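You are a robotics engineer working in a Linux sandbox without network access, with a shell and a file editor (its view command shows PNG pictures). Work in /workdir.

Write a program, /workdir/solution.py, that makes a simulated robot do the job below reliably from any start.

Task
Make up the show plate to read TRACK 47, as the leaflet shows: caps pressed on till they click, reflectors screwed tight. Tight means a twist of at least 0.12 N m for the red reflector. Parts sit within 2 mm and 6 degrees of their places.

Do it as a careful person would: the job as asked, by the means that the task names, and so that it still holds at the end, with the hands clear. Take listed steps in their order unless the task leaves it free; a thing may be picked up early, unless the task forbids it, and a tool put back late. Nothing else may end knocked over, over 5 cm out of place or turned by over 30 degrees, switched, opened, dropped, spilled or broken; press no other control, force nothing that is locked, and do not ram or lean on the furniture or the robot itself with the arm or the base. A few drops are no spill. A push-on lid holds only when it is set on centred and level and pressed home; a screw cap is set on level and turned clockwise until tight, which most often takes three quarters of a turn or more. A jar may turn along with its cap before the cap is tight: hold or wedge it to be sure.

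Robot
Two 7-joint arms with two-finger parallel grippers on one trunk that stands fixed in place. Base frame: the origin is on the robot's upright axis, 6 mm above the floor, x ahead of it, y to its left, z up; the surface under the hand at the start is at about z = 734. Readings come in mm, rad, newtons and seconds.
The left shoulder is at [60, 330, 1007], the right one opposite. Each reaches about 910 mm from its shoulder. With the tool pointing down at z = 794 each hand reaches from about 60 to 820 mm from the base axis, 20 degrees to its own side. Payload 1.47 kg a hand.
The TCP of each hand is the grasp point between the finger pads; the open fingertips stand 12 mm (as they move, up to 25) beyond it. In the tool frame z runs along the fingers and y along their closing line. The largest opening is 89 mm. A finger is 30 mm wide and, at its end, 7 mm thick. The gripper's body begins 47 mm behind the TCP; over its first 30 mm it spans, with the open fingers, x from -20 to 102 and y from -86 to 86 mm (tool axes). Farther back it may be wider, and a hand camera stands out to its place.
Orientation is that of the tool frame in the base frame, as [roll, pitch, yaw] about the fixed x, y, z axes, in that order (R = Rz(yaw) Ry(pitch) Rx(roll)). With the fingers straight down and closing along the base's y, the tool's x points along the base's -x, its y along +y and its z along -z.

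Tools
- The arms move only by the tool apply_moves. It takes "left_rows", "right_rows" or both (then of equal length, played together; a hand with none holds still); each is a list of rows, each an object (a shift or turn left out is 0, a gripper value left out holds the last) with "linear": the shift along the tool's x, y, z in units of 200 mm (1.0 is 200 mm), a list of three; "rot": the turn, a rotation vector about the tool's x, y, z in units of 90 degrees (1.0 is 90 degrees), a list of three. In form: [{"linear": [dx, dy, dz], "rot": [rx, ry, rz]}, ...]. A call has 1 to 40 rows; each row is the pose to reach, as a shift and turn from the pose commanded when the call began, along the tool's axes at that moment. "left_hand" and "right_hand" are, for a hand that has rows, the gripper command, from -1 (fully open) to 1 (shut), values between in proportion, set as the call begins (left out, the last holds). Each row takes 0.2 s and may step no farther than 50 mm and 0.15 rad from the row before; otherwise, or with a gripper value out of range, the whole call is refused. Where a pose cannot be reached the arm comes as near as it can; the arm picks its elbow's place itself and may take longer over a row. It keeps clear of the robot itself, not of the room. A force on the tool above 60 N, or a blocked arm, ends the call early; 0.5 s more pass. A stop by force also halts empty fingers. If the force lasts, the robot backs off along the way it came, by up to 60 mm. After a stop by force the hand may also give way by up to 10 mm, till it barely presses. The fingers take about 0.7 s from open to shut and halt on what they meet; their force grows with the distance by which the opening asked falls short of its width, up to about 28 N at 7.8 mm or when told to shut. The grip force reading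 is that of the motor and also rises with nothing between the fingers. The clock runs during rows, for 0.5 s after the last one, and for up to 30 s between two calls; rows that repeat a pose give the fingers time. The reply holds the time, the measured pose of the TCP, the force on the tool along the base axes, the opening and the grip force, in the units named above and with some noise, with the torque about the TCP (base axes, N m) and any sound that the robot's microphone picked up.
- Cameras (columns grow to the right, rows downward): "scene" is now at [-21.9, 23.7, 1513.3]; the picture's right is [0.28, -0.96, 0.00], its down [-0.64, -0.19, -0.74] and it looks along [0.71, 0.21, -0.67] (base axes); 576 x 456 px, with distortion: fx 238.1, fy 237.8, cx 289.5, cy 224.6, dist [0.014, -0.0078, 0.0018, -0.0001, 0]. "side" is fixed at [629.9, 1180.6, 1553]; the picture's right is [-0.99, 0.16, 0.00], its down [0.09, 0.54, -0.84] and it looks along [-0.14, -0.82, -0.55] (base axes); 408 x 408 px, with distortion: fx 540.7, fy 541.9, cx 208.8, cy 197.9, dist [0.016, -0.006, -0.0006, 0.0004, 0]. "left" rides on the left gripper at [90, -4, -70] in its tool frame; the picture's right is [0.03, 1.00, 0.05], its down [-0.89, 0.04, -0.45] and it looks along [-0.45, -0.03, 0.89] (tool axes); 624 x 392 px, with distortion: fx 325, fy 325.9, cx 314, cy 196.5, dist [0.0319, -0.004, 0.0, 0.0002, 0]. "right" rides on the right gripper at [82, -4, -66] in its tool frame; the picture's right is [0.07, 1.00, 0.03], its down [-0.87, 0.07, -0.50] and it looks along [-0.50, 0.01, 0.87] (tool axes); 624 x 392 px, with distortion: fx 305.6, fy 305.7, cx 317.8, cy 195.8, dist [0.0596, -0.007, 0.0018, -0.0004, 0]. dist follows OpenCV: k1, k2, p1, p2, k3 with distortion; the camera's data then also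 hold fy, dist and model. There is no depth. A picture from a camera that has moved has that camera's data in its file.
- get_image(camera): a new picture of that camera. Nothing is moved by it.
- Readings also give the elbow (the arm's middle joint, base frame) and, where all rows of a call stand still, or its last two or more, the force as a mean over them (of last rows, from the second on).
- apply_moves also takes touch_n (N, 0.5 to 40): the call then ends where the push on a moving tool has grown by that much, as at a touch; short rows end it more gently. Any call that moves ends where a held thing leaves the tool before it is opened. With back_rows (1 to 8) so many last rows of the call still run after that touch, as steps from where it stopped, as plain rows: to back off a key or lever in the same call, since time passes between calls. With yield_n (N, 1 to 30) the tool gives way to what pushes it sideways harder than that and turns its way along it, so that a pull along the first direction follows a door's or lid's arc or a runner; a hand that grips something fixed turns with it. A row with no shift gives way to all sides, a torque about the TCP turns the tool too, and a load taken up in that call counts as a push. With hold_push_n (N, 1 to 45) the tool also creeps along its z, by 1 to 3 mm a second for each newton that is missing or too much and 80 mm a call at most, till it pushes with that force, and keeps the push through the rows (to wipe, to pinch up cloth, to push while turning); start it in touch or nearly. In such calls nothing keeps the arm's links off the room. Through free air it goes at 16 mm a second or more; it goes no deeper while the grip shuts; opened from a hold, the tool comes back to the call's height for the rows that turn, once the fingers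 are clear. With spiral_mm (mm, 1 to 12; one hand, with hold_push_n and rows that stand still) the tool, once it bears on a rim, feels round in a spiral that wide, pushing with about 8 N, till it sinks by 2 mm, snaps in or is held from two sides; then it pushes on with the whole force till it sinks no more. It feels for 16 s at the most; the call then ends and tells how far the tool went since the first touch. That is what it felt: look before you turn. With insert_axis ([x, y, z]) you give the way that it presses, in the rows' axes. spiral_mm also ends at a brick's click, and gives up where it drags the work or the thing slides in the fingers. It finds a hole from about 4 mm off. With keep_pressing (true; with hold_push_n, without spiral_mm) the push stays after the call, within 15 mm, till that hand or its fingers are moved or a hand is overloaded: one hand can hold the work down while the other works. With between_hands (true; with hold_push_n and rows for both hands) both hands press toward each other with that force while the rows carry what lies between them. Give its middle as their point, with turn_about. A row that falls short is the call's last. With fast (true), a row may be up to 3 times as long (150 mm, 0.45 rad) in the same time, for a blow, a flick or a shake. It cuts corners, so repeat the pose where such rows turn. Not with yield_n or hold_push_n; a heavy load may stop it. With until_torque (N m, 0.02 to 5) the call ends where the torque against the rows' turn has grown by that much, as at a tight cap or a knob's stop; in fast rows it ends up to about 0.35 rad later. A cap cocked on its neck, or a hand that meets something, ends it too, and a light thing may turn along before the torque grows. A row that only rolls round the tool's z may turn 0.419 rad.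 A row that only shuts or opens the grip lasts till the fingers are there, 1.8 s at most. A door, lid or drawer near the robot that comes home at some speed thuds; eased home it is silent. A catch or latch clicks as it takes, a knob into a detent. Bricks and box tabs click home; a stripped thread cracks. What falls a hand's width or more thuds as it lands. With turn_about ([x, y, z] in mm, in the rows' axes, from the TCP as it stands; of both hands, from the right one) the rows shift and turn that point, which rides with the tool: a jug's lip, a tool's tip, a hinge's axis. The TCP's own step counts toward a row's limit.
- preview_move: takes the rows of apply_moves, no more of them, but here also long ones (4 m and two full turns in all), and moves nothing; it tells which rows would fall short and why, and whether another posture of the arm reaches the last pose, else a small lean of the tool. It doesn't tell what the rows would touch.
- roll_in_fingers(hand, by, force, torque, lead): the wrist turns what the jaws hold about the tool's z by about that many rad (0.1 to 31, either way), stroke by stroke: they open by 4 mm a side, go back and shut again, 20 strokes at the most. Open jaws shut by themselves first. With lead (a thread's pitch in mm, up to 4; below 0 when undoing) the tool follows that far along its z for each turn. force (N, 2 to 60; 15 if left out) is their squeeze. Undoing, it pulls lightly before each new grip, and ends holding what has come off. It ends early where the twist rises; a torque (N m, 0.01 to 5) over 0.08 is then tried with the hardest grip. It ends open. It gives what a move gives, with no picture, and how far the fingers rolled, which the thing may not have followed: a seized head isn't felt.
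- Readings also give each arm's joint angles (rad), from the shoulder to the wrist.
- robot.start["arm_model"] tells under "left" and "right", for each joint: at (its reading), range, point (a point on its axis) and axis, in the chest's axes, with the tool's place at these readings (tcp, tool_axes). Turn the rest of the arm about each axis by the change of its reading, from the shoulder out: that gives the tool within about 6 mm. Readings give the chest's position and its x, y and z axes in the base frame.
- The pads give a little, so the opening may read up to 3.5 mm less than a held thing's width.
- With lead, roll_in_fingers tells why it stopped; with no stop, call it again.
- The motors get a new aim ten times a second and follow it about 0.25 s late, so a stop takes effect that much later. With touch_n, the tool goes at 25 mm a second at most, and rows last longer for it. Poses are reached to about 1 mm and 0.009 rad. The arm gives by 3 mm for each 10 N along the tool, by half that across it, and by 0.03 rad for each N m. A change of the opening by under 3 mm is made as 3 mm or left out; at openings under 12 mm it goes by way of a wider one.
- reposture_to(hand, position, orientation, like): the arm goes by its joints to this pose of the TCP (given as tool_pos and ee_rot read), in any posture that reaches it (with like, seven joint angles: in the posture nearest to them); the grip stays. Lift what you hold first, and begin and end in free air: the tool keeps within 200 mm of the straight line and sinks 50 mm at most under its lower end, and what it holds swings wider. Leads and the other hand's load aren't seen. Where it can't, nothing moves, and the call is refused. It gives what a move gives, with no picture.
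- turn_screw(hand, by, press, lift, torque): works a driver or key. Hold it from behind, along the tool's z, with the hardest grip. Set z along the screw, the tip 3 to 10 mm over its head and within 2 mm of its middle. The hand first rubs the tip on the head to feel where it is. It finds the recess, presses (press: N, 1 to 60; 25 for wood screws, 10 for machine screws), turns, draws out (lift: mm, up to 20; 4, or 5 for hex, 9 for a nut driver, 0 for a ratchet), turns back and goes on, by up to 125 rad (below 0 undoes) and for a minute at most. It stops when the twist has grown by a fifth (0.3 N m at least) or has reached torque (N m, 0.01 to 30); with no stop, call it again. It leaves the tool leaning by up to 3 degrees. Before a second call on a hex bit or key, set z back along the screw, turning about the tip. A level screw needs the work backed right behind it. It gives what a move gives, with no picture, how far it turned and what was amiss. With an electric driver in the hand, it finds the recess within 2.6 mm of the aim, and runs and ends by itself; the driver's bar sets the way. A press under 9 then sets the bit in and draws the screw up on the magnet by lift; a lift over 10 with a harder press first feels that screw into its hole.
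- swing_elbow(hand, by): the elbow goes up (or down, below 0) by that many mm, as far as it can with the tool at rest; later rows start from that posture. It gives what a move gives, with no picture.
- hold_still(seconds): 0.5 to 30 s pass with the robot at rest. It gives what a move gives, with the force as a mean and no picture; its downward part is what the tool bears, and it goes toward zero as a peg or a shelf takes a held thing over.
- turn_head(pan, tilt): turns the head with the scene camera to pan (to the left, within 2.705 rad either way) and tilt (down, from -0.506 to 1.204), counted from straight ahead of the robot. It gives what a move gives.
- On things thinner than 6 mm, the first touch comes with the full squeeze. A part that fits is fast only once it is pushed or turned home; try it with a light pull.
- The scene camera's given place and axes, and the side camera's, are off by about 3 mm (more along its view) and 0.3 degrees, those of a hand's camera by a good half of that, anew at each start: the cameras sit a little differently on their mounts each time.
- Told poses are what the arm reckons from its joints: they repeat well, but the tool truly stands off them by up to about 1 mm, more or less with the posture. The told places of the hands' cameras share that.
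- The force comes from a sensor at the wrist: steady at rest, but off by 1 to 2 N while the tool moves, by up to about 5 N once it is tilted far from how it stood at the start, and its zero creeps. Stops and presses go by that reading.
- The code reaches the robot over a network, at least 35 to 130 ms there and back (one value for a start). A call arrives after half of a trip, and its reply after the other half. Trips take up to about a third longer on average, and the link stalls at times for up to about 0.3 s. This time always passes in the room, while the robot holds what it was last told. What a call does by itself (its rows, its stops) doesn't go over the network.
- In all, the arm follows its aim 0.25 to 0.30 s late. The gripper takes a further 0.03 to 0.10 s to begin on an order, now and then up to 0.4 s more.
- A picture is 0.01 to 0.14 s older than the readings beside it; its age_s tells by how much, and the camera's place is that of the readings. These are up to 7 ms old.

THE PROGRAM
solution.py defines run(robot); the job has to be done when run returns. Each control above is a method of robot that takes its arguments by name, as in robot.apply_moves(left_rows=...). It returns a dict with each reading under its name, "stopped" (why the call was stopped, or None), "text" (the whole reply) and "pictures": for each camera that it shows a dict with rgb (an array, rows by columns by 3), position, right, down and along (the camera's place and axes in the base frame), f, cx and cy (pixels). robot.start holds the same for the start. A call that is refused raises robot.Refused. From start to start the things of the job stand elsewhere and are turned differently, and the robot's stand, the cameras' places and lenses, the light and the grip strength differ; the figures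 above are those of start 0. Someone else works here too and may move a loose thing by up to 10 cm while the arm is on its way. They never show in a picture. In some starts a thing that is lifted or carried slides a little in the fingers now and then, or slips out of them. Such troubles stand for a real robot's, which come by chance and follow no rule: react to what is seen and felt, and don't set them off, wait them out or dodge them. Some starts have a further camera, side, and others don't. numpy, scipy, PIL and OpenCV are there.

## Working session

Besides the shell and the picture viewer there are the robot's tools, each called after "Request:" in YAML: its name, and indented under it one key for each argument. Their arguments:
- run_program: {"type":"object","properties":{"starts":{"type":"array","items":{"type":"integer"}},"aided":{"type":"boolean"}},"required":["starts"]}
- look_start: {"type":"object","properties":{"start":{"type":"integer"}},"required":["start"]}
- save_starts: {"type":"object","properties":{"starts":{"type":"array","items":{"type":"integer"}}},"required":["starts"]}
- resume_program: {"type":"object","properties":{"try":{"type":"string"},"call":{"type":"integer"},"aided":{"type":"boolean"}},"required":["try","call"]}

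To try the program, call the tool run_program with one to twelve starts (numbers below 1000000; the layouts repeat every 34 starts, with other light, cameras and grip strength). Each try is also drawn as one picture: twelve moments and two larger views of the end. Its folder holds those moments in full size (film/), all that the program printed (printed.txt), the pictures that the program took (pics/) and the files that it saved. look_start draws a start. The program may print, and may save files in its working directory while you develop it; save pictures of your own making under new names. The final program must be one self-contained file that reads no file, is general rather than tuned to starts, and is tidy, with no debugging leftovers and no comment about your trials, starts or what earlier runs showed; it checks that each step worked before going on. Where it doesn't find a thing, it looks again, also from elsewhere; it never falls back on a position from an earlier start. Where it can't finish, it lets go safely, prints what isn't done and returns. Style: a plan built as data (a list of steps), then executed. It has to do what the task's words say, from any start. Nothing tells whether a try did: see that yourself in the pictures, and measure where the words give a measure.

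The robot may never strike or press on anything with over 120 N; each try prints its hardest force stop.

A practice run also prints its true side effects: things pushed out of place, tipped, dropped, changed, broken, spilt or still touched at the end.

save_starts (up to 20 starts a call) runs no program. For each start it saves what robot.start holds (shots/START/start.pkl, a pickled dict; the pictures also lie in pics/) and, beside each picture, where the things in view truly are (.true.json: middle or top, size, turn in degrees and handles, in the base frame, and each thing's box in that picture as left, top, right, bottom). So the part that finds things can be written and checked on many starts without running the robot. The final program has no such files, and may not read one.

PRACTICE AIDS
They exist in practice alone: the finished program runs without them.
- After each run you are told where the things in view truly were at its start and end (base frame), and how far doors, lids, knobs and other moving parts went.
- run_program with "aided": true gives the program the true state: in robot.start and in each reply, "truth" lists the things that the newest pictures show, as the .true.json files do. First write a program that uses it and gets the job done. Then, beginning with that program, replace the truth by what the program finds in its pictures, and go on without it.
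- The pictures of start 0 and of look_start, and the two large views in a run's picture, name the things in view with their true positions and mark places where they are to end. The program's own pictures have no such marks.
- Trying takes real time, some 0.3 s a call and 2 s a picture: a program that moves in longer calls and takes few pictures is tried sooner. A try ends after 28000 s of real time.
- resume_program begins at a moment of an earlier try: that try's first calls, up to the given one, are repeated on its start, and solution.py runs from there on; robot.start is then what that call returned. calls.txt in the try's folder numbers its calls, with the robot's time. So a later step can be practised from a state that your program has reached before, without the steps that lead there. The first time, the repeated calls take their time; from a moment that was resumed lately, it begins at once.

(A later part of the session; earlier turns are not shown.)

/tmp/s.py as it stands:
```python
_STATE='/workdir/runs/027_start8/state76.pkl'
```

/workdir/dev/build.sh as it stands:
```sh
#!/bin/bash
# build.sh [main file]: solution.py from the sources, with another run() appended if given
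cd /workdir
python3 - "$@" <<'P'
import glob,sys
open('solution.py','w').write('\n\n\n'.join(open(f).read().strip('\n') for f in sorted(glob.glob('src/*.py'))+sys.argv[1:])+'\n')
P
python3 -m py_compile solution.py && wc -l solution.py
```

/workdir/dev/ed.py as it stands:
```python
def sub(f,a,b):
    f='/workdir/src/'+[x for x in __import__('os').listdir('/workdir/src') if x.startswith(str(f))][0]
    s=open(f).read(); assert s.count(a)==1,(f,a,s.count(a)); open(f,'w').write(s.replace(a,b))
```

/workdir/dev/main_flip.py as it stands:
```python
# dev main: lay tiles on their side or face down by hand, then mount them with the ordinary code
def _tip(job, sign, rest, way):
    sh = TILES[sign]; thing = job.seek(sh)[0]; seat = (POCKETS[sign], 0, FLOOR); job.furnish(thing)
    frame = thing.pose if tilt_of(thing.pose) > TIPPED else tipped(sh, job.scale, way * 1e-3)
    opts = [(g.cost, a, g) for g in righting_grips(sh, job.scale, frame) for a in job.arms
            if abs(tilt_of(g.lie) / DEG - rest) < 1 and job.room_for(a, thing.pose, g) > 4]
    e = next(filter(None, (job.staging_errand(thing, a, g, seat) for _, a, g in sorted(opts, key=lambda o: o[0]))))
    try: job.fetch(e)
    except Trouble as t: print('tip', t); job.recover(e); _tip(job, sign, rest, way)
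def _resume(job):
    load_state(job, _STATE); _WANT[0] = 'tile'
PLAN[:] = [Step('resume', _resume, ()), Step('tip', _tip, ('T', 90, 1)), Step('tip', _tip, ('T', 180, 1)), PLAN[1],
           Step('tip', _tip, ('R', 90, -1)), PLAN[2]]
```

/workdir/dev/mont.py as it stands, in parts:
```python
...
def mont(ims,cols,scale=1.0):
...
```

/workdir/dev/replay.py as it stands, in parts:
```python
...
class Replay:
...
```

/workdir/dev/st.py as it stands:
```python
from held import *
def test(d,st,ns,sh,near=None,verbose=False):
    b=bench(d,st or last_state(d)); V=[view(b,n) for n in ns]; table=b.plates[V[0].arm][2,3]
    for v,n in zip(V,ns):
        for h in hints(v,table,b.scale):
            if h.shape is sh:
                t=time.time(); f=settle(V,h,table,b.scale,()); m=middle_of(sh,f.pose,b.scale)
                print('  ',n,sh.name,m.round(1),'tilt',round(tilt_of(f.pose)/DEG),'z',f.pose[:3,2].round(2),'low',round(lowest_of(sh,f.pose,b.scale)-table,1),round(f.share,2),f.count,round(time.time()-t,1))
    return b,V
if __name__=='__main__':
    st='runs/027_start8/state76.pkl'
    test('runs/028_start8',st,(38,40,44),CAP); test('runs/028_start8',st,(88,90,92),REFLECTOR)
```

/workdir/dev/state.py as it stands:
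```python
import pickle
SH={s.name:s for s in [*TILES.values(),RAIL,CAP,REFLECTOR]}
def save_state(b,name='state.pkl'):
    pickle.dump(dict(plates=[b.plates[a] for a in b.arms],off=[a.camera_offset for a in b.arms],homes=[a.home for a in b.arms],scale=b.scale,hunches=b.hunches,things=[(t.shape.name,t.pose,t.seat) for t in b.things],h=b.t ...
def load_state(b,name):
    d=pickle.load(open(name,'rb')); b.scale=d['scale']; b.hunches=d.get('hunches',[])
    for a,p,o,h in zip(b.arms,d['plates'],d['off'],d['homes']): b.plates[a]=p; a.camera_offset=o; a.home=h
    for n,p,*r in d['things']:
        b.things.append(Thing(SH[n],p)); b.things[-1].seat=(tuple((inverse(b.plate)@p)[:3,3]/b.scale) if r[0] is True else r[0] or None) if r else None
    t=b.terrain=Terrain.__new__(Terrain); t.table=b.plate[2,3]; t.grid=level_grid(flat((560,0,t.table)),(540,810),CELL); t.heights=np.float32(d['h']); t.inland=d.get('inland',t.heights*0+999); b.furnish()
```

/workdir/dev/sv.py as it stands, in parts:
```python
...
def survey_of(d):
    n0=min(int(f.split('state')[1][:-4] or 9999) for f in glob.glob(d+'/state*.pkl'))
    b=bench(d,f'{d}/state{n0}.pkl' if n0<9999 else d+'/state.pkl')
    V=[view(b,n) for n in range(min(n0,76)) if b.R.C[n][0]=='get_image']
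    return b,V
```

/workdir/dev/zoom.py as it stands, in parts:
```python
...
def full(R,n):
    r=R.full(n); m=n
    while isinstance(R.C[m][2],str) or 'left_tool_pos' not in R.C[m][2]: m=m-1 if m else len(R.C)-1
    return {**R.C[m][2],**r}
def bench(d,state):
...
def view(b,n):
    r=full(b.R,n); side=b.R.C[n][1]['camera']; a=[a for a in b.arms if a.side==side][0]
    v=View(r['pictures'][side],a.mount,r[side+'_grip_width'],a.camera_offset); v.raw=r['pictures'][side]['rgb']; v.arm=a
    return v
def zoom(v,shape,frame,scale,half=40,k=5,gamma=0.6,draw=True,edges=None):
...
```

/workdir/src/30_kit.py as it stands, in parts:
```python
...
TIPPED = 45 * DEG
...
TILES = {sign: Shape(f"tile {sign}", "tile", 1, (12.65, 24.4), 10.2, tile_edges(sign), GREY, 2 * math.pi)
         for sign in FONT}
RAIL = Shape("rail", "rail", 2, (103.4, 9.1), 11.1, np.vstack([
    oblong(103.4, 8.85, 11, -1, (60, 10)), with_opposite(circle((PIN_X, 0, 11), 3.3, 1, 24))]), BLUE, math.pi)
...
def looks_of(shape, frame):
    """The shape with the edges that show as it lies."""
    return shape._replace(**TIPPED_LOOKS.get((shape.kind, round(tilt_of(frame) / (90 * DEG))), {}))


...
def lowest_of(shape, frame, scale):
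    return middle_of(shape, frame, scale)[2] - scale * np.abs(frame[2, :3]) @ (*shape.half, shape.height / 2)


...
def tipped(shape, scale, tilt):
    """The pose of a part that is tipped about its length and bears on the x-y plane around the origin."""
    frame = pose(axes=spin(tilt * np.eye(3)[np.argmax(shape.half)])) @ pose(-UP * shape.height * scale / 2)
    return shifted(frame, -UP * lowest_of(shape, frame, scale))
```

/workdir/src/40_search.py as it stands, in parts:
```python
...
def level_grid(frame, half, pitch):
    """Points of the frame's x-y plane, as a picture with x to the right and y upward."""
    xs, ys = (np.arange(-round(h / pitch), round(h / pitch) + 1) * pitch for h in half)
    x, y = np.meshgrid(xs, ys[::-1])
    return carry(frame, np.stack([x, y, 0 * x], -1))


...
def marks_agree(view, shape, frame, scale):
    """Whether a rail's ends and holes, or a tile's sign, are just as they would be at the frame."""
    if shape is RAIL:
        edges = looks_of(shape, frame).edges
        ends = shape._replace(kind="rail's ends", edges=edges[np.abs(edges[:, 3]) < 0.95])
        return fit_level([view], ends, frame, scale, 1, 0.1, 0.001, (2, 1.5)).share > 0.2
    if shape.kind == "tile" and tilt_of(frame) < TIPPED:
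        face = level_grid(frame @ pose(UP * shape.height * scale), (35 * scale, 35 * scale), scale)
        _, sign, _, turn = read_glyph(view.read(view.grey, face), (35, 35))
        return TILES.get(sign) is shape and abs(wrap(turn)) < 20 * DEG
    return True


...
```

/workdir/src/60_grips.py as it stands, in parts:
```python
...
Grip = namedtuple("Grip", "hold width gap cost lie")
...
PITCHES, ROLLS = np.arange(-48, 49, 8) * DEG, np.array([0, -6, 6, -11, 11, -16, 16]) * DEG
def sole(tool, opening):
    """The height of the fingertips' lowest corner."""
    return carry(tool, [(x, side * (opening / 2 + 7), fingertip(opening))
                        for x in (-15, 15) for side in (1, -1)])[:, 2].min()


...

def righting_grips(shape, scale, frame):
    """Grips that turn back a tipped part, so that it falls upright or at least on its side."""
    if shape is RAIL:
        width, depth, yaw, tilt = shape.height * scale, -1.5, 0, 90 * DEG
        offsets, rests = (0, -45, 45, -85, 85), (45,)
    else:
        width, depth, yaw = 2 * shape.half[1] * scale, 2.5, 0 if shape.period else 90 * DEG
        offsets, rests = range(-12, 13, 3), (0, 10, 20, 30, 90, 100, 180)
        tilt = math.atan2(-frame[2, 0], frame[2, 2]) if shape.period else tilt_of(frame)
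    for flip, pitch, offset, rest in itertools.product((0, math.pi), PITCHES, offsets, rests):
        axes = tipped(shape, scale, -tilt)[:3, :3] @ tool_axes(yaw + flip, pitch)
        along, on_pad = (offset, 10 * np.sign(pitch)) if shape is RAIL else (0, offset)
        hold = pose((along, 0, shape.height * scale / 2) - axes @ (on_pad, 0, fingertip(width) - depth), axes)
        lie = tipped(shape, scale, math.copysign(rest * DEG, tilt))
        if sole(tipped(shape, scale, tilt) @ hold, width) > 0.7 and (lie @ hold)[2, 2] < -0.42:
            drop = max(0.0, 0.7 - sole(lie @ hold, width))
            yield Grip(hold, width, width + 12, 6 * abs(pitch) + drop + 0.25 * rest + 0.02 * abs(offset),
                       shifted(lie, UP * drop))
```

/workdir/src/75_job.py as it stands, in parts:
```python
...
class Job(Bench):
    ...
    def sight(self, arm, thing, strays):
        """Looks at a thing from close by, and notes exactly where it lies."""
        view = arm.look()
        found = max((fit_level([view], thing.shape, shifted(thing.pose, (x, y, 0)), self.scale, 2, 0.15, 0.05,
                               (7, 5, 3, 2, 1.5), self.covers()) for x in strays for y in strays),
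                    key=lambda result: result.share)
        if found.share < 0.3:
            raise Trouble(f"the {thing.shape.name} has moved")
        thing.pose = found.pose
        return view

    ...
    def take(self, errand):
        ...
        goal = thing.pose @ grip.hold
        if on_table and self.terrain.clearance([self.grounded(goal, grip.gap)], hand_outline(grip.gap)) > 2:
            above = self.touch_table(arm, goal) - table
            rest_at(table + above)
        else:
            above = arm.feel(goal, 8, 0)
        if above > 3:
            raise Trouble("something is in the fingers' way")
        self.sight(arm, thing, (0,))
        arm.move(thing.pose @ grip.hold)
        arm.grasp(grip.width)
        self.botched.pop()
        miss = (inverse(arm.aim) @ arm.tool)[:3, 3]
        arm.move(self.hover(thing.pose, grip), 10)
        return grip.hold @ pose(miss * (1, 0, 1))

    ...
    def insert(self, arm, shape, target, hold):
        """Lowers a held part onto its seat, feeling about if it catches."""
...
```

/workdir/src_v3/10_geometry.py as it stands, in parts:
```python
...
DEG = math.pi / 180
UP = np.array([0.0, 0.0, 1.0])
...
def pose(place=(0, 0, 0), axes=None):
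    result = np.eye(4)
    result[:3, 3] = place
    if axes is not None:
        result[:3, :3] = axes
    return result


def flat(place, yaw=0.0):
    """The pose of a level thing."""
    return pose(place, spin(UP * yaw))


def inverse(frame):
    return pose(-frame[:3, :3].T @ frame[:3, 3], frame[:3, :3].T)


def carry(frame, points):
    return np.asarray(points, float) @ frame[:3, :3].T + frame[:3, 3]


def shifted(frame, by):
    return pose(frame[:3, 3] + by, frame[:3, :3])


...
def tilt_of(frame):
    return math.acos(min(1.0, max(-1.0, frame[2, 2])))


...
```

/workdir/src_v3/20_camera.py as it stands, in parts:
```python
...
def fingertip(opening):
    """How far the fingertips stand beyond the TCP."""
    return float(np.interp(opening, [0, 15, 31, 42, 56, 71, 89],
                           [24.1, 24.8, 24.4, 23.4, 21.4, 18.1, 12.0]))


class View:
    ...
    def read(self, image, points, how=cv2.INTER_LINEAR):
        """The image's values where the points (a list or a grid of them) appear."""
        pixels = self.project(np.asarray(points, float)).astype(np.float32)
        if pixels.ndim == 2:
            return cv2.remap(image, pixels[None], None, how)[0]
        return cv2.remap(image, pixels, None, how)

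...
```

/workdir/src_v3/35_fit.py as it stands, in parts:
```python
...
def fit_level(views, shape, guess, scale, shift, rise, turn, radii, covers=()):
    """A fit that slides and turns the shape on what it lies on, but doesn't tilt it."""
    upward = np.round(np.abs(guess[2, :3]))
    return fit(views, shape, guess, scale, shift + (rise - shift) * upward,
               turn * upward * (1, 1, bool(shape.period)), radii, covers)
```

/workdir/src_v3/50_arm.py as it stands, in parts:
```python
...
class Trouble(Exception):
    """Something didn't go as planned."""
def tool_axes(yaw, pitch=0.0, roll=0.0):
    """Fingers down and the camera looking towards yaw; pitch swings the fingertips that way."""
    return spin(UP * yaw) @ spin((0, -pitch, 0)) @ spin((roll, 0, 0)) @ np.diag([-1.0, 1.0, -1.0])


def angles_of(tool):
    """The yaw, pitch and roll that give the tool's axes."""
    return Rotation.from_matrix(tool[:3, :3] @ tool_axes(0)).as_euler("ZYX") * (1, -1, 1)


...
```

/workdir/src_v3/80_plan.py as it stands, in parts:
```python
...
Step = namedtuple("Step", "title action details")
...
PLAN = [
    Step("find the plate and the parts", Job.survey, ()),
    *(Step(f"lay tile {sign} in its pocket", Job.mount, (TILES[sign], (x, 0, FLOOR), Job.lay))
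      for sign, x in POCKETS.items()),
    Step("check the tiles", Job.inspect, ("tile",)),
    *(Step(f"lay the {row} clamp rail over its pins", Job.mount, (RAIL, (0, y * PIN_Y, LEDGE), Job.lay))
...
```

Request:
resume_program:
  try: "027_start8"
  call: 76
  aided: true

```text
start 8: the program crashed; ended at 195 s after 39 calls; force stops 0; side effects: the hand isn't clear of show r; picture: runs/042_start8/film.png
truly, at the start (base frame, mm): letter t tile middle [569.0, 216.0, 753.0], turned -123.0 degrees; letter r tile middle [481.0, 84.0, 753.0], turned 103.0 degrees; letter a tile middle [706.0, 294.0, 753.0], turned 84.0 degrees; letter c tile middle [668.0, 377.0, 753.0], turned 31.0 degrees; letter k tile middle [424.0, 327.0, 753.0], turned -83.0 degrees; figure four tile middle [544.0, 424.0, 753.0], turned -54.0 degrees; figure seven tile middle [812.0, 302.0, 753.0], turned 45.0 degrees; clamp rail middle [661.0, -78.0, 753.0], turned -95.0 degrees; clamp rail middle [716.0, -2.0, 753.0], turned -103.0 degrees; black push cap middle [480.0, -72.0, 754.0], turned 107.0 degrees; black push cap middle [447.0, -20.0, 754.0], turned -146.0 degrees; black push cap middle [656.0, -306.0, 754.0], turned 27.0 degrees; black push cap middle [465.0, -251.0, 754.0], turned -133.0 degrees; red reflector middle [527.0, -189.0, 756.0], turned -95.0 degrees; red reflector middle [565.0, -336.0, 756.0], turned 48.0 degrees; figure one tile middle [523.0, 319.0, 753.0], turned -147.0 degrees
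truly, at the end (base frame, mm): letter t tile middle [467.0, 173.0, 753.0], turned -92.0 degrees; letter r tile middle [481.0, 84.0, 753.0], turned 103.0 degrees; letter a tile middle [706.0, 294.0, 753.0], turned 84.0 degrees; letter c tile middle [668.0, 377.0, 753.0], turned 31.0 degrees; letter k tile middle [424.0, 327.0, 753.0], turned -83.0 degrees; figure four tile middle [544.0, 424.0, 753.0], turned -54.0 degrees; figure seven tile middle [812.0, 302.0, 753.0], turned 45.0 degrees; clamp rail middle [661.0, -78.0, 753.0], turned -95.0 degrees; clamp rail middle [716.0, -2.0, 753.0], turned -103.0 degrees; black push cap middle [480.0, -72.0, 754.0], turned 107.0 degrees; black push cap middle [447.0, -20.0, 754.0], turned -146.0 degrees; black push cap middle [656.0, -306.0, 754.0], turned 27.0 degrees; black push cap middle [465.0, -251.0, 754.0], turned -133.0 degrees; red reflector middle [527.0, -189.0, 756.0], turned -95.0 degrees; red reflector middle [565.0, -336.0, 756.0], turned 48.0 degrees; show plate back middle [577.0, 8.0, 763.0], turned -91.0 degrees
tip the tile T has moved
Traceback (most recent call last):
  File "solution.py", line 1843, in run
    _run(rec)
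    ~~~~^^^^^
  File "solution.py", line 1722, in run
    steps[0].action(job, *steps[0].details)
    ~~~~~~~~~~~~~~~^^^^^^^^^^^^^^^^^^^^^^^^
  File "solution.py", line 1859, in _tip
    e = next(filter(None, (job.staging_errand(thing, a, g, seat) for _, a, g in sorted(opts, key=lambda o: o[0]))))
StopIteration
```

```bash
cd /workdir && grep "gap.set_down" -A12 runs/042_start8/log.txt | grep "true\|gap" | cut -c1-150; n=$(grep "gap.set_down" -A1 runs/042_start8/log.txt | grep -m1 pic | tr -dc 0-9); dev/V 042_start8 $n $((n+6)) c
```

```text
  gap[set_down] tile -0.85
     true letter t tile [458.0, 155.0, 770.0] yaw -31.0 tilt 90 in tool [10.1  0.  21.8]
     true letter t tile [458.0, 155.0, 770.0] yaw -39.0 tilt 90 in tool [10.   0.  21.7]
     true letter t tile [467.0, 173.0, 753.0] yaw -92.0 tilt 0 in tool [ 5.2  8.7 46.2]
     true letter t tile [467.0, 173.0, 753.0] yaw -92.0 tilt 0 in tool [ 4.4  8.4 78.5]
```

```bash
cd /workdir && python - <<'E'
import re
s=open('/workdir/src/60_grips.py').read()
i=s.index('def righting_grips')
s=s[:i]+'''def righting_grips(shape, scale, frame):
    """Grips that turn back a tipped part, so that it falls upright or at least on its side."""
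    width, depth, pads, rests = 2 * shape.half[1] * scale, 2.5, range(-12, 13, 3), (0, 10, 20, 30, 90, 100, 180)
    if shape is RAIL:
        width, depth, pads, rests = shape.height * scale, -1.5, [10], [45]
        yaw, tilt, spots = 0, 90 * DEG, (0, -45, 45, -85, 85)
    elif shape.kind == "tile":
        yaw, tilt, spots = 0, math.atan2(-frame[2, 0], frame[2, 2]), (0, -8, 8)
    else:
        yaw, tilt, spots = 90 * DEG, tilt_of(frame), [0]
    for flip, pitch, spot, on_pad, rest in itertools.product((0, math.pi), PITCHES, spots, pads, rests):
        axes = tipped(shape, scale, -tilt)[:3, :3] @ tool_axes(yaw + flip, pitch)
        touch = (on_pad * np.sign(pitch), 0, fingertip(width) - depth)
        hold = pose((spot, 0, shape.height * scale / 2) - axes @ touch, axes)
        lie = tipped(shape, scale, math.copysign(rest * DEG, tilt))
        if sole(tipped(shape, scale, tilt) @ hold, width) > 0.7 and (lie @ hold)[2, 2] < -0.42:
            drop = max(0.0, 0.7 - sole(lie @ hold, width))
            cost = 6 * abs(pitch) + drop + 0.25 * rest + 0.02 * (abs(spot) + abs(on_pad))
            yield Grip(hold, width, width + 12, cost, shifted(lie, UP * drop))
'''
open('/workdir/src/60_grips.py','w').write(s)
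E
cat > dev/t20.py <<'E'
from st import *
sh=TILES['T']
for tilt in (0.1,90,-90,179.9,-179.9):
    G=sorted(righting_grips(sh,1,tipped(sh,1,tilt*DEG)),key=lambda g:g.cost)
    if tilt==0.1: G=[g for g in G if abs(tilt_of(g.lie)/DEG-90)<1]
    for g in G[:6:2]: print(tilt,round(g.cost,1),'pitch',(angles_of(tipped(sh,1,tilt*DEG)@g.hold)/DEG).round(),'->',(angles_of(g.lie@g.hold)/DEG).round(),'rest',round(tilt_of(g.lie)/DEG),'drop',round(lowest_of(sh,g.lie,1),1),'flange ends in tool',carry(inverse(g.hold),[(-12.6,24,1.6),(12.6,24,1.6)])[:,::2].round().tolist())
E
python dev/t20.py; sed -i 's/job.room_for(a, thing.pose, g) > 4\]/job.room_for(a, thing.pose, g) > 1]/; s/^    e = next(filter/    if not opts: print("no tip", sign); return\n    e = next(filter/' dev/main_flip.py
cat > /tmp/x.py <<'E'
PLAN[:] = [PLAN[0], Step('tip', _tip, ('T', 90, 1)), Step('tip', _tip, ('T', 180, 1)), PLAN[3]]
E
dev/build.sh dev/state.py dev/dbg.py /tmp/s.py dev/main_flip.py /tmp/x.py
```

```text
0.1 27.9 pitch [ 0. 48.  0.] -> [  0. -42.   0.] rest 90 drop 0.0 flange ends in tool [[18.0, 19.0], [1.0, 38.0]]
0.1 29.4 pitch [ 0. 40.  0.] -> [  0. -50.   0.] rest 90 drop 2.3 flange ends in tool [[18.0, 20.0], [-2.0, 36.0]]
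0.1 30.5 pitch [ 0. 32.  0.] -> [  0. -58.   0.] rest 90 drop 4.3 flange ends in tool [[18.0, 20.0], [-4.0, 34.0]]
90 3.8 pitch [  0. -32.   0.] -> [ 0. 58.  0.] rest 0 drop 0.0 flange ends in tool [[17.0, 18.0], [4.0, 39.0]]
90 4.4 pitch [  0. -16.   0.] -> [ 0. 64.  0.] rest 10 drop 0.0 flange ends in tool [[16.0, 9.0], [9.0, 33.0]]
90 4.4 pitch [  0. -16.   0.] -> [ 0. 64.  0.] rest 10 drop 0.0 flange ends in tool [[19.0, 9.0], [12.0, 33.0]]
-90 3.8 pitch [ 0. 32.  0.] -> [  0. -58.   0.] rest 0 drop 0.0 flange ends in tool [[-4.0, 39.0], [-17.0, 18.0]]
-90 4.4 pitch [ 0. 16.  0.] -> [  0. -64.   0.] rest 10 drop 0.0 flange ends in tool [[-9.0, 33.0], [-16.0, 9.0]]
-90 4.4 pitch [ 0. 16.  0.] -> [  0. -64.   0.] rest 10 drop 0.0 flange ends in tool [[-12.0, 33.0], [-19.0, 9.0]]
179.9 27.9 pitch [  0. -48.   0.] -> [ 0. 42.  0.] rest 90 drop 0.0 flange ends in tool [[-12.0, 14.0], [4.0, 33.0]]
179.9 29.1 pitch [  0. -16.   0.] -> [ 0. 64.  0.] rest 100 drop 2.1 flange ends in tool [[-12.0, 15.0], [12.0, 22.0]]
179.9 29.4 pitch [  0. -40.   0.] -> [ 0. 50.  0.] rest 90 drop 2.3 flange ends in tool [[-13.0, 14.0], [6.0, 31.0]]
-179.9 27.9 pitch [ 0. 48.  0.] -> [  0. -42.   0.] rest 90 drop 0.0 flange ends in tool [[-4.0, 33.0], [12.0, 14.0]]
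-179.9 29.1 pitch [ 0. 16.  0.] -> [  0. -64.   0.] rest 100 drop 2.1 flange ends in tool [[-12.0, 22.0], [12.0, 15.0]]
-179.9 29.4 pitch [ 0. 40.  0.] -> [  0. -50.   0.] rest 90 drop 2.3 flange ends in tool [[-6.0, 31.0], [13.0, 14.0]]
1870 solution.py
```

Request:
resume_program:
  try: "027_start8"
  call: 76
  aided: true

```text
start 8: the program ran to its end; ended at 9658 s after 4734 calls; force stops 0; side effects: none; picture: runs/043_start8/film.png
truly, at the start (base frame, mm): letter t tile middle [569.0, 216.0, 753.0], turned -123.0 degrees; letter r tile middle [481.0, 84.0, 753.0], turned 103.0 degrees; letter a tile middle [706.0, 294.0, 753.0], turned 84.0 degrees; letter c tile middle [668.0, 377.0, 753.0], turned 31.0 degrees; letter k tile middle [424.0, 327.0, 753.0], turned -83.0 degrees; figure four tile middle [544.0, 424.0, 753.0], turned -54.0 degrees; figure seven tile middle [812.0, 302.0, 753.0], turned 45.0 degrees; clamp rail middle [661.0, -78.0, 753.0], turned -95.0 degrees; clamp rail middle [716.0, -2.0, 753.0], turned -103.0 degrees; black push cap middle [480.0, -72.0, 754.0], turned 107.0 degrees; black push cap middle [447.0, -20.0, 754.0], turned -146.0 degrees; black push cap middle [656.0, -306.0, 754.0], turned 27.0 degrees; black push cap middle [465.0, -251.0, 754.0], turned -133.0 degrees; red reflector middle [527.0, -189.0, 756.0], turned -95.0 degrees; red reflector middle [565.0, -336.0, 756.0], turned 48.0 degrees; figure one tile middle [523.0, 319.0, 753.0], turned -147.0 degrees
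truly, at the end (base frame, mm): letter t tile middle [578.0, 95.0, 760.0], turned -91.0 degrees; letter r tile middle [481.0, 84.0, 753.0], turned 103.0 degrees; letter a tile middle [706.0, 294.0, 753.0], turned 84.0 degrees; letter c tile middle [668.0, 377.0, 753.0], turned 31.0 degrees; letter k tile middle [424.0, 327.0, 753.0], turned -83.0 degrees; figure four tile middle [544.0, 424.0, 753.0], turned -54.0 degrees; figure seven tile middle [812.0, 302.0, 753.0], turned 45.0 degrees; clamp rail middle [661.0, -78.0, 753.0], turned -95.0 degrees; clamp rail middle [716.0, -2.0, 753.0], turned -103.0 degrees; black push cap middle [480.0, -72.0, 754.0], turned 107.0 degrees; black push cap middle [447.0, -20.0, 754.0], turned -146.0 degrees; black push cap middle [656.0, -306.0, 754.0], turned 27.0 degrees; black push cap middle [465.0, -251.0, 754.0], turned -133.0 degrees; red reflector middle [527.0, -189.0, 756.0], turned -95.0 degrees; red reflector middle [565.0, -336.0, 756.0], turned 48.0 degrees; figure one tile middle [525.0, 316.0, 753.0], turned -145.0 degrees
has moved
tip the tile T has moved
tip the tile T has moved
tip the tile T has moved
tip the tile T has moved
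tip the tile T has moved
tip the tile T has moved
tip the tile T has moved
tip the tile T has moved
tip the tile T has moved
tip the tile T has moved
tip the tile T has moved
tip the tile T has moved
tip the tile T has moved
tip the tile T has moved
tip the tile T has moved
tip the tile T has moved
tip the tile T has moved
tip the tile T has moved
tip the tile T has moved
tip the tile T has moved
tip the tile T has moved
tip the tile T has moved
tip the tile T has moved
tip the tile T has moved
tip the tile T has moved
tip the tile T has moved
tip the tile T has moved
tip the tile T has moved
tip the tile T has moved
tip the tile T has moved
tip the tile T has moved
tip the tile T has moved
tip the tile T has moved
tip the tile T has moved
tip the tile T has moved
tip the tile T has moved
tip the tile T has moved
tip the tile T has moved
tip the tile T has moved
tip the tile T has moved
tip the tile T has moved
tip the tile T has moved
tip the tile T has moved
tip the tile T has moved
tip the tile T has moved
tip the tile T has moved
tip the tile T has moved
tip the tile T has moved
tip the tile T has moved
tip the tile T has moved
tip the tile T has moved
tip the tile T has moved
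tip the tile T has moved
tip the tile T has moved
tip the tile T has moved
tip the tile T has moved
tip the tile T has moved
tip the tile T has moved
tip the tile T has moved
tip the tile T has moved
tip the tile T has moved
tip the tile T has moved
tip the tile T has moved
tip the tile T has moved
tip the tile T has moved
tip the tile T has moved
tip the tile T has moved
tip the tile T has moved
tip the tile T has moved
tip the tile T has moved
tip the tile T has moved
tip the tile T has moved
tip the tile T has moved
tip the tile T has moved
tip the tile T has moved
tip the tile T has moved
tip the tile T has moved
tip the tile T has moved
tip the tile T has moved
tip the tile T has moved
tip the tile T has moved
tip the tile T has moved
tip the tile T has moved
tip the tile T has moved
tip the tile T has moved
tip the tile T has moved
tip the tile T has moved
tip the tile T has moved
tip the tile T has moved
tip the tile T has moved
tip the tile T has moved
no tip T
Once more, since the left fingers shut to 43 mm, not 47.
Once more, since the tile T has moved.
Once more, since the tile T has moved.
Once more, since the tile T has moved.
Done: the plate reads TRACK 47.
```

```bash
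cd /workdir && W=170 dev/E 043_start8 | tail -n +9 | head -50; dev/T 043_start8 "letter t"
```

```text
 = take tile T left STAGE [503.81 200.9 747.34] [0. 0. -118.8] grip [0. 32. 0.] [-9. 0. 28.] -> [457.87 159.67 765.34] [131.7 89.9 40.9]
 sight9 tile 0.92 [-1.47 0.02 -0.1] [0. 0. -0.2] at [504.5 202.2 748.3]
 gap[take] tile -0.21
 sight1 tile 0.67 [-0.26 -0.25 -0.1] [0. 0. 0.7] at [504.4 202.5 748.2]
 gap[set_down] tile -0.75
 >look_about [458. 160. 765.]
 settle tile T [458.58 161.31 760.01] [90.5 90. 0.] low -0.6 share 0.89/303
 = found [('tile T', '[458.58 161.31 760.01] [90.5 90. 0.]')]
 = take tile T left STAGE [458.58 161.31 760.01] [90.5 90. 0.] grip [180. 58. 180.] [-19. 0. -16.] -> [457.8 154.75 758.29] [179.9 -0.1 89.2]
 sight9 tile 0.86 [0.01 -0.45 -0.76] [-0.4 0. 0.] at [458.1 162.1 760.6]
 gap[touch_table] tile -0.30
 sight1 tile 0.00 [0. 0. 0.] [0. 0. 0.] at [458.1 162.1 760.4]
!! TROUBLE the tile T has moved
 >look_about [458. 162. 760.]
 settle tile T [458.59 161.27 759.96] [90.5 90. 0.] low -0.7 share 0.92/303
 = found [('tile T', '[458.59 161.28 759.95] [90.5 90. 0.]')]
 = take tile T left STAGE [458.59 161.28 759.95] [90.5 90. 0.] grip [180. 58. 180.] [-19. 0. -16.] -> [457.8 154.75 758.29] [179.9 -0.1 89.2]
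 sight9 tile 0.85 [0. -0.56 -0.6] [0. 0. 0.] at [458. 161.9 760.6]
 gap[touch_table] tile -0.10
 sight1 tile 0.00 [0. 0. 0.] [0. 0. 0.] at [458. 161.9 760.6]
!! TROUBLE the tile T has moved
 >look_about [458. 162. 761.]
 settle tile T [458.64 161.27 759.63] [90.6 90. 0.] low -1.0 share 0.86/303
 = found [('tile T', '[458.63 161.27 759.62] [90.6 90. 0.]')]
 = take tile T left STAGE [458.63 161.27 759.62] [90.6 90. 0.] grip [180. 58. 180.] [-19. 0. -16.] -> [457.8 154.75 758.29] [179.9 -0.1 89.2]
 sight9 tile 0.86 [-0.02 -0.61 -0.42] [0.1 0. 0.] at [458. 161.7 760.7]
 gap[touch_table] tile -0.30
 sight1 tile 0.00 [0. 0. 0.] [0. 0. 0.] at [458. 161.7 760.4]
!! TROUBLE the tile T has moved
 >look_about [458. 162. 760.]
 settle tile T [458.54 161.27 760.2] [90.6 90. 0.] low -0.4 share 0.97/303
 = found [('tile T', '[458.54 161.28 760.21] [90.6 90. 0.]')]
 = take tile T left STAGE [458.54 161.28 760.21] [90.6 90. 0.] grip [180. 58. 180.] [-19. 0. -16.] -> [457.8 154.75 758.29] [179.9 -0.1 89.2]
 sight9 tile 0.90 [-0.01 -0.29 -0.48] [0.4 0. 0.] at [458.3 161.8 760.7]
 gap[touch_table] tile -0.40
 sight1 tile 0.00 [0. 0. 0.] [0. 0. 0.] at [458.3 161.8 760.3]
!! TROUBLE the tile T has moved
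 >look_about [458. 162. 760.]
 settle tile T [458.43 161.32 759.81] [90.5 90. 0.] low -0.8 share 0.90/303
 = found [('tile T', '[458.43 161.32 759.81] [90.5 90. 0.]')]
 = take tile T left STAGE [458.43 161.32 759.81] [90.5 90. 0.] grip [180. 58. 180.] [-19. 0. -16.] -> [457.8 154.75 758.29] [179.9 -0.1 89.2]
 sight9 tile 0.89 [0.01 -0.16 -1.05] [0.3 0. 0.] at [458.3 162.4 760.6]
 gap[touch_table] tile -0.40
 sight1 tile 0.00 [0. 0. 0.] [0. 0. 0.] at [458.3 162.4 760.3]
!! TROUBLE the tile T has moved
 >look_about [458. 162. 760.]
 settle tile T [458.5 161.28 759.8] [90.4 90. 0.] low -0.8 share 0.83/303
 = found [('tile T', '[458.5 161.28 759.8] [90.4 90. 0.]')]
 = take tile T left STAGE [458.5 161.28 759.8] [90.4 90. 0.] grip [180. 58. 180.] [-19. 0. -16.] -> [457.8 154.75 758.29] [179.9 -0.1 89.2]
 sight9 tile 0.89 [0. -0.51 -0.54] [0.2 0. 0.] at [458. 161.8 760.6]
#1 (569, 216, 753) 0; #9 (504, 201, 753) 0; #44 (459, 156, 760) 90; #4706 (428, -78, 753) 0; #4723 (579, 96, 795) 0; #4725 (578, 95, 776) 0; #4732 (578, 95, 760) 0; 
```

```bash
cd /workdir
sed -i "s/def _tip(job, sign, rest, way):/def _tip(job, sign, rest, way, n=2):/; s/job.recover(e); _tip(job, sign, rest, way)/job.recover(e); n and _tip(job, sign, rest, way, n - 1)/" dev/main_flip.py
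W=170 dev/E 043_start8 | tail -52 | grep -v "found\|look_about\|settle\|gap"; grep -B2 "sight1" runs/043_start8/log.txt | grep pic | tail -8 | tr -dc '0-9\n' | tr '\n' ' '
```

```text
== tile T (-89.85, 0, 6.1) call 4614
 = take tile T left STAGE [521.87 310.29 762.72] [-178.5 -0.4 -147.4] grip [180. 24. 180.] [11. 0. -18.] -> [398.19 39.59 758.12] [179.9 -0.1 89.2]
 sight9 tile 0.42 [-3.41 2.46 0.02] [0. 0. -1.3] at [523.4 314.2 762.6]
 sight1 tile 0.70 [0.71 -0.29 0.] [0. 0. 1.2] at [523. 313.6 762.6]
!! TROUBLE the left fingers shut to 43 mm, not 47
 = take tile T left STAGE [458.26 160.79 759.73] [90.8 90. 0.] grip [180. -58. -0.] [-19. -0. 26.] -> [398.6 68.59 748.29] [-0.1 -0.1 89.2]
 sight9 tile 0.88 [-0.23 0.09 -0.2] [-0.3 0. 0.] at [458.3 161. 760.9]
 sight1 tile 0.00 [0. 0. 0.] [0. 0. 0.] at [458.3 161. 760.5]
!! TROUBLE the tile T has moved
 = take tile T left STAGE [458.74 161.37 760.08] [90.6 90. 0.] grip [180. -74. -0.] [-25. -0. 19.] -> [457.8 153.9 750.55] [-0.1 9.9 89.2]
 sight9 tile 0.93 [-0.03 0.07 0.38] [-0.3 0. 0.] at [458.8 161. 760.7]
 sight1 tile 0.00 [0. 0. 0.] [0. 0. 0.] at [458.8 161. 760.4]
!! TROUBLE the tile T has moved
 = take tile T left STAGE [458.63 161.25 760.4] [90.4 90. 0.] grip [180. -82. -0.] [-28. -0. 11.] -> [457.79 153.07 753.53] [-0.1 19.9 89.2]
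 sight9 tile 0.96 [-0.05 0.16 -0.06] [0. 0. 0.] at [458.8 161.3 760.7]
 sight1 tile 0.00 [0. 0. 0.] [0. 0. 0.] at [458.8 161.3 760.6]
!! TROUBLE the tile T has moved
 = SLOW choose 7.3
 = take tile T left STAGE [458.7 161.24 760.08] [90.5 90. 0.] grip [0. 42. 0.] [-17. 0. 24.] -> [424.7 -76.77 750.31] [0.1 9.9 -0.8]
 sight9 tile 0.86 [-0.02 -0.55 -0.] [0.1 0. 0.] at [458.2 161.2 760.7]
 sight1 tile 0.70 [-0.08 0.14 0.1] [-0. 0. 0.] at [458.3 161.1 760.3]
 = take tile T left final [427.9 -77.02 747.97] [0. 0. -0.9] grip [180. -0. 0.] [-9. 0. 28.] -> [577.8 94.92 754.4] [0.1 0.1 -90.8]
 sight9 tile 0.97 [0.19 0.62 0.02] [0. 0. -0.1] at [428.1 -76.4 748.4]
 sight1 tile 0.77 [-0.12 -0.47 0.09] [0. 0. -0.1] at [428. -76.9 748.1]
 fit[lies_right] tile T share 0.92/167 d [-0.3 -0.37 -0.07] [-0. 0.4 0.1] at [577.6 94.9 755.1] s0.9666 
4589 4605 4620 4643 4659 4675 4691 4717 
```

```bash
cd /workdir && cat src/20_camera.py | sed -n 1,71p; cat > dev/t21.py <<'E'
from st import *
d='runs/043_start8'; R=Replay(d); ims=[]
for n in (4643,4659,4675,4691):
    r=R.full(n); p=r['pictures']['left']; ims.append(np.ascontiguousarray(p['rgb'][...,::-1]))
cv2.imwrite('dev/m1.png',mont(ims,2,0.8))
E
python dev/t21.py
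```

```text
# ---------------------------------------------------------------- pictures

def fingertip(opening):
    """How far the fingertips stand beyond the TCP."""
    return float(np.interp(opening, [0, 15, 31, 42, 56, 71, 89],
                           [24.1, 24.8, 24.4, 23.4, 21.4, 18.1, 12.0]))


class View:
    """One picture of a hand camera, with that camera's model."""

    def __init__(self, picture, mount, opening, offset):
        self.rgb = cv2.GaussianBlur(np.asarray(picture["rgb"], np.float32), (0, 0), 0.7)
        self.grey = self.rgb.mean(2)
        self.lens = np.array([[picture["f"], 0, picture["cx"]],
                              [0, picture.get("fy", picture["f"]), picture["cy"]], [0, 0, 1]], float)
        self.dist = np.array(picture.get("dist", np.zeros(5)), float)
        axes = np.array([picture["right"], picture["down"], picture["along"]], float).T
        self.told = pose(picture["position"], Rotation.from_matrix(axes).as_matrix())
        self.tool = self.told @ inverse(mount)
        self.opening = opening
        self.correct(offset)
        self.open = self.without_fingers()

    def correct(self, offset):
        """Sets the camera's shift and turn from where it is told to be, in its own axes."""
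        self.frame = self.told @ pose(offset[:3], spin(offset[3:]))
        self.eye = self.frame[:3, 3]

    def shade(self):
        return np.log((self.grey + 15) / (np.median(self.grey) + 15))

    def detail(self):
        return cv2.GaussianBlur(self.shade, (0, 0), 1) - cv2.GaussianBlur(self.shade, (0, 0), 5)

    def tinted(self, mix):
        return cv2.transform(self.rgb, np.array([mix]))

    def without_fingers(self):
        mask = np.zeros(self.grey.shape, np.uint8)
        mask[3:-3, 3:-3] = 1
        profile = [(0, -0.5), (8, -0.5), (13, 14), (0, 70), (28, 70)]
        for side in (1, -1):
            corners = [(x, side * (self.opening / 2 + out), fingertip(self.opening) - back)
                       for x in (-16, 16) for out, back in profile]
            pixels = np.round(self.project(carry(self.tool, corners))).astype(np.int32)
            cv2.fillConvexPoly(mask, cv2.convexHull(pixels), 0)
        return cv2.erode(mask, np.ones((5, 5), np.uint8))

    def project(self, points):
        local = (points - self.eye) @ self.frame[:3, :3]
        depth = np.maximum(local[..., 2], 1e-3)
        x, y = np.clip(local[..., 0] / depth, -1.4, 1.4), np.clip(local[..., 1] / depth, -1.1, 1.1)
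        k1, k2, p1, p2, k3 = self.dist
        r = x * x + y * y
        gain = 1 + r * (k1 + r * (k2 + r * k3))
        bent = np.stack([x * gain + 2 * p1 * x * y + p2 * (r + 2 * x * x),
                         y * gain + 2 * p2 * x * y + p1 * (r + 2 * y * y)], -1)
        return bent * self.lens.diagonal()[:2] + self.lens[:2, 2]

    def read(self, image, points, how=cv2.INTER_LINEAR):
        """The image's values where the points (a list or a grid of them) appear."""
        pixels = self.project(np.asarray(points, float)).astype(np.float32)
        if pixels.ndim == 2:
            return cv2.remap(image, pixels[None], None, how)[0]
        return cv2.remap(image, pixels, None, how)

    def shows(self, points):
        return self.read(self.open, points, cv2.INTER_NEAREST) > 0
```

View /workdir/dev/m1.png

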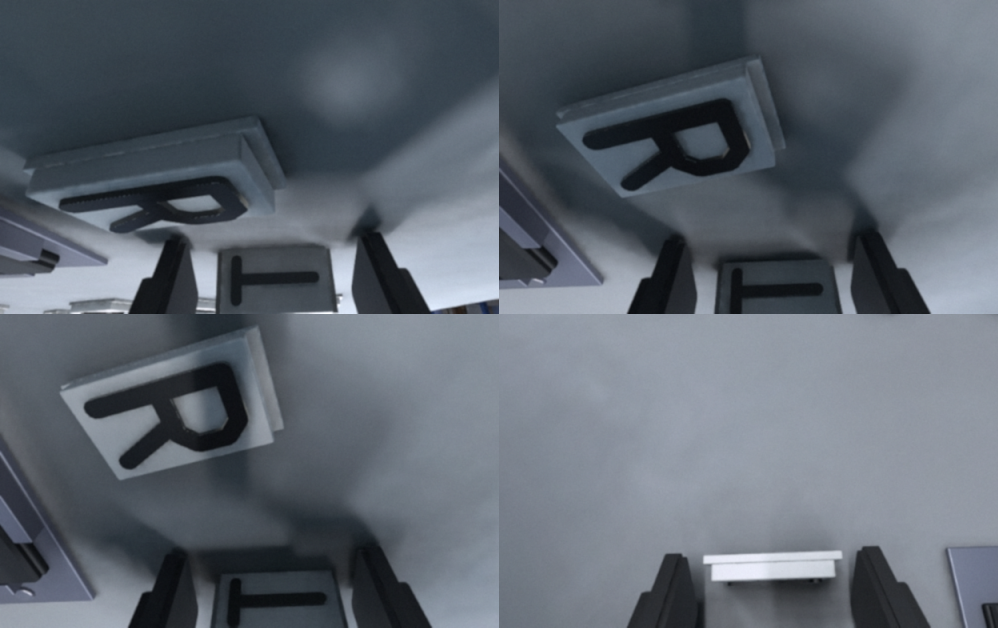

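```bash
cd /workdir && cat > /tmp/e.py <<'E'
import sys; sys.path.insert(0,'/workdir/dev')
from ed import sub
sub(75,'''        self.sight(arm, thing, (0,))
''','''        if in_view(view, thing.shape, view.tool @ inverse(grip.hold), thing.pose, self.scale):
            self.sight(arm, thing, (0,))
''') if 0 else None
sub(75,'''        """Looks at a thing from close by, and notes exactly where it lies."""''','''        """Looks at a thing from close by, and notes exactly where it lies, if enough of it is in the picture."""''')
sub(75,'''        if found.share < 0.3:
            raise Trouble(f"the {thing.shape.name} has moved")
        thing.pose = found.pose
''','''        if found.count > 20:
            if found.share < 0.3:
                raise Trouble(f"the {thing.shape.name} has moved")
            thing.pose = found.pose
''')
sub(40,'''    if shape.kind == "tile" and tilt_of(frame) < TIPPED:
''','''    if shape.kind == "tile" and tilt_of(frame) > math.pi - TIPPED:
        back = view.read(view.grey, level_grid(frame, (9, 18), 1))
        return np.percentile(back, 5) > 0.6 * np.percentile(back, 80)
    if shape.kind == "tile" and tilt_of(frame) < TIPPED:
''')
sub(40,'''or a tile's sign, are just''','''or a tile's sign or blank back, are just''')
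E
python /tmp/e.py; cat > /tmp/x.py <<'E'
PLAN[:] = [PLAN[0], Step('tip', _tip, ('T', 90, 1)), Step('tip', _tip, ('T', 180, 1)), PLAN[3], Step('tip', _tip, ('R', 90, 1)), PLAN[5]]
E
dev/build.sh dev/state.py dev/dbg.py /tmp/s.py dev/main_flip.py /tmp/x.py; rm -rf runs/043_start8/pics; grep -h "sight[19] " runs/038*/log.txt | awk '{k=$1" "$2; n[k]++; if(!(k in m)||$3<m[k])m[k]=$3} END{for(k in n)print k,n[k],m[k]}'; grep -n "sight" dev/dbg.py
```

```text
1874 solution.py
sight1 rail 25 0.86
sight9 rail 25 0.91
sight1 reflector 20 0.00
sight1 cap 36 0.00
sight9 tile 92 0.69
sight9 reflector 20 0.83
sight1 tile 92 0.06
sight9 cap 36 0.97
68:    sight = Job.sight
71:        try: return sight(self, arm, thing, *a)
72:        finally: log(f'  sight{len(_SH)} {thing.shape.kind} {max(_SH):.2f}', P6(inverse(old) @ thing.pose), 'at', np.round(thing.pose[:3, 3], 1))
73:    Job.sight = si
```

Request:
resume_program:
  try: "027_start8"
  call: 76
  aided: true

```text
start 8: the program ran to its end; ended at 627 s after 217 calls; force stops 0; side effects: none; picture: runs/044_start8/film.png
truly, at the start (base frame, mm): letter t tile middle [569.0, 216.0, 753.0], turned -123.0 degrees; letter r tile middle [481.0, 84.0, 753.0], turned 103.0 degrees; letter a tile middle [706.0, 294.0, 753.0], turned 84.0 degrees; letter c tile middle [668.0, 377.0, 753.0], turned 31.0 degrees; letter k tile middle [424.0, 327.0, 753.0], turned -83.0 degrees; figure four tile middle [544.0, 424.0, 753.0], turned -54.0 degrees; figure seven tile middle [812.0, 302.0, 753.0], turned 45.0 degrees; clamp rail middle [661.0, -78.0, 753.0], turned -95.0 degrees; clamp rail middle [716.0, -2.0, 753.0], turned -103.0 degrees; black push cap middle [480.0, -72.0, 754.0], turned 107.0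 degrees; black push cap middle [447.0, -20.0, 754.0], turned -146.0 degrees; black push cap middle [656.0, -306.0, 754.0], turned 27.0 degrees; black push cap middle [465.0, -251.0, 754.0], turned -133.0 degrees; red reflector middle [527.0, -189.0, 756.0], turned -95.0 degrees; red reflector middle [565.0, -336.0, 756.0], turned 48.0 degrees; figure one tile middle [523.0, 319.0, 753.0], turned -147.0 degrees
truly, at the end (base frame, mm): letter t tile middle [372.0, 41.0, 760.0], turned 1.0 degrees; letter r tile middle [481.0, 84.0, 753.0], turned 103.0 degrees; letter a tile middle [706.0, 294.0, 753.0], turned 84.0 degrees; letter c tile middle [668.0, 377.0, 753.0], turned 31.0 degrees; letter k tile middle [424.0, 327.0, 753.0], turned -83.0 degrees; figure four tile middle [544.0, 424.0, 753.0], turned -54.0 degrees; figure seven tile middle [812.0, 302.0, 753.0], turned 45.0 degrees; clamp rail middle [661.0, -78.0, 753.0], turned -95.0 degrees; clamp rail middle [716.0, -2.0, 753.0], turned -103.0 degrees; black push cap middle [480.0, -72.0, 754.0], turned 107.0 degrees; black push cap middle [447.0, -20.0, 754.0], turned -146.0 degrees; black push cap middle [656.0, -306.0, 754.0], turned 27.0 degrees; black push cap middle [465.0, -251.0, 754.0], turned -133.0 degrees; red reflector middle [527.0, -189.0, 756.0], turned -95.0 degrees; red reflector middle [565.0, -336.0, 756.0], turned 48.0 degrees; figure one tile middle [523.0, 319.0, 753.0], turned -147.0 degrees
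tip the tile T has moved
solution.py:1360: UserWarning: Gimbal lock detected. Setting third angle to zero since it is not possible to uniquely determine all angles.
  fits = [settle(views, hint, table, self.scale, self.covers()) for view in views
solution.py:1378: UserWarning: Gimbal lock detected. Setting third angle to zero since it is not possible to uniquely determine all angles.
  glimpses = self.look_about(place, shape) if self.missing(shape) else []
solution.py:1572: UserWarning: Gimbal lock detected. Setting third angle to zero since it is not possible to uniquely determine all angles.
  self.take(errand)
Stopped, since no tile T is to be seen. Not done: lay tile T in its pocket; tip; lay tile R in its pocket.
```

```bash
cd /workdir && W=150 dev/E 044_start8 | tail -n +13 | grep -v "found\|look_about\|gap" | head -50; dev/T 044_start8 "letter t"; dev/T 044_start8 "letter r"
```

```text
 settle tile T [458.49 162.29 760.03] [91.6 90. 0.] low -0.6 share 0.86/303
 = take tile T left STAGE [458.49 162.29 760.03] [91.6 90. 0.] grip [180. 58. 180.] [-19. 0. -16.] -> [457.8 154.75 758.29] [179.9 -0.1 89.2]
 sight9 tile 0.89 [-0.03 -0.71 -0.63] [0.2 0. 0.] at [457.8 162.9 760.7]
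 sight1 tile 0.00 [0. 0. 0.] [0. 0. 0.] at [457.8 162.9 760.4]
== tile T (-89.85, 0, 6.1) call 66
 settle tile T [458.45 154.97 758.05] [180. 0. 89.2] low -0.2 share 0.81/288
 = take tile T left STAGE [458.45 154.97 758.05] [180. 0. 89.2] grip [0. -16. 180.] [-5. 0. -17.] -> [374.04 39.92 764.59] [-179.7 79.9 -0.5]
 sight9 tile 1.00 [-0.34 0.05 -0.04] [0. 0. -0.2] at [458.5 154.6 758.3]
 sight1 tile 0.94 [0.4 0.13 -0.18] [0. 0. 0.3] at [458.6 155. 758.3]
 settle tile T [368.26 41.02 760.56] [-1. 90. 0.] low -0.1 share 0.48/303
 settle tile T [368.2 41.09 760.51] [-0.9 90. 0.] low -0.1 share 0.59/247
 settle tile T [367.96 41.95 759.63] [-0.7 90. 0.] low -1.0 share 0.60/298
 settle tile T [560.23 13.17 749.17] [9.3 -68. -11.1] low -12.0 share 0.48/334
 settle tile T [527.84 20.18 747.32] [177.4 55.6 176.8] low -17.4 share 0.48/277
 settle tile T [592.04 153.36 761.1] [3. -48.3 -92.4] low 2.7 share 0.59/202
 settle tile T [572.87 -143.62 765.83] [-179. -46.5 88.7] low 1.8 share 0.53/202
 settle tile T [619.95 64.11 759.09] [179.8 -58.2 179.4] low -4.6 share 0.53/303
 settle tile T [834.47 22.61 753.57] [-165.5 11.2 129.9] low -12.0 share 0.54/109
 settle tile T [817.78 254.36 757.92] [158.2 -18.3 107.9] low -11.3 share 0.42/202
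 settle tile T [580.84 -138. 757.56] [180. 0. 89.] low -0.4 share 0.61/177
 = SLOW choose 30.7
#1 (569, 216, 753) 0; #9 (504, 201, 753) 0; #44 (458, 157, 760) 90; #73 (459, 155, 753) 180; #98 (372, 41, 760) 90; 
#1 (481, 84, 753) 0; 
```

```bash
cd /workdir && grep -n "settle tile T .368.26" -B16 runs/044_start8/log.txt | grep pic | tr -s ' '; cat > dev/t21.py <<'E'
from st import *
ims=[]
b=bench('runs/044_start8','runs/027_start8/state76.pkl'); sh=TILES['T']
pics=[n for n,c in enumerate(b.R.C) if c[0]=='get_image']
for n0,P in ((98,flat((372.8,41,748.3),0)@tipped(sh,b.scale,90*DEG)),(44,flat((458.3,157.3,748.3),-91*DEG)@tipped(sh,b.scale,90*DEG))):
    ns=pics[pics.index(n0):][:3]; V=[view(b,n) for n in ns]
    f=fit_level(V,sh,P,b.scale,3,0.8,0.3,(7,5,3,2,1.5)); print(f.share)
    for v in V: ims.append(zoom(v,looks_of(sh,P),f.pose,b.scale,half=50,k=4,gamma=1,draw=n0==98 and 0))
cv2.imwrite('dev/m1.png',mont(ims,3,1))
E
python dev/t21.py
```

```text
144- #98 pic
146- #100 pic
148- #102 pic
0.47194719471947194
0.8481848184818482
```

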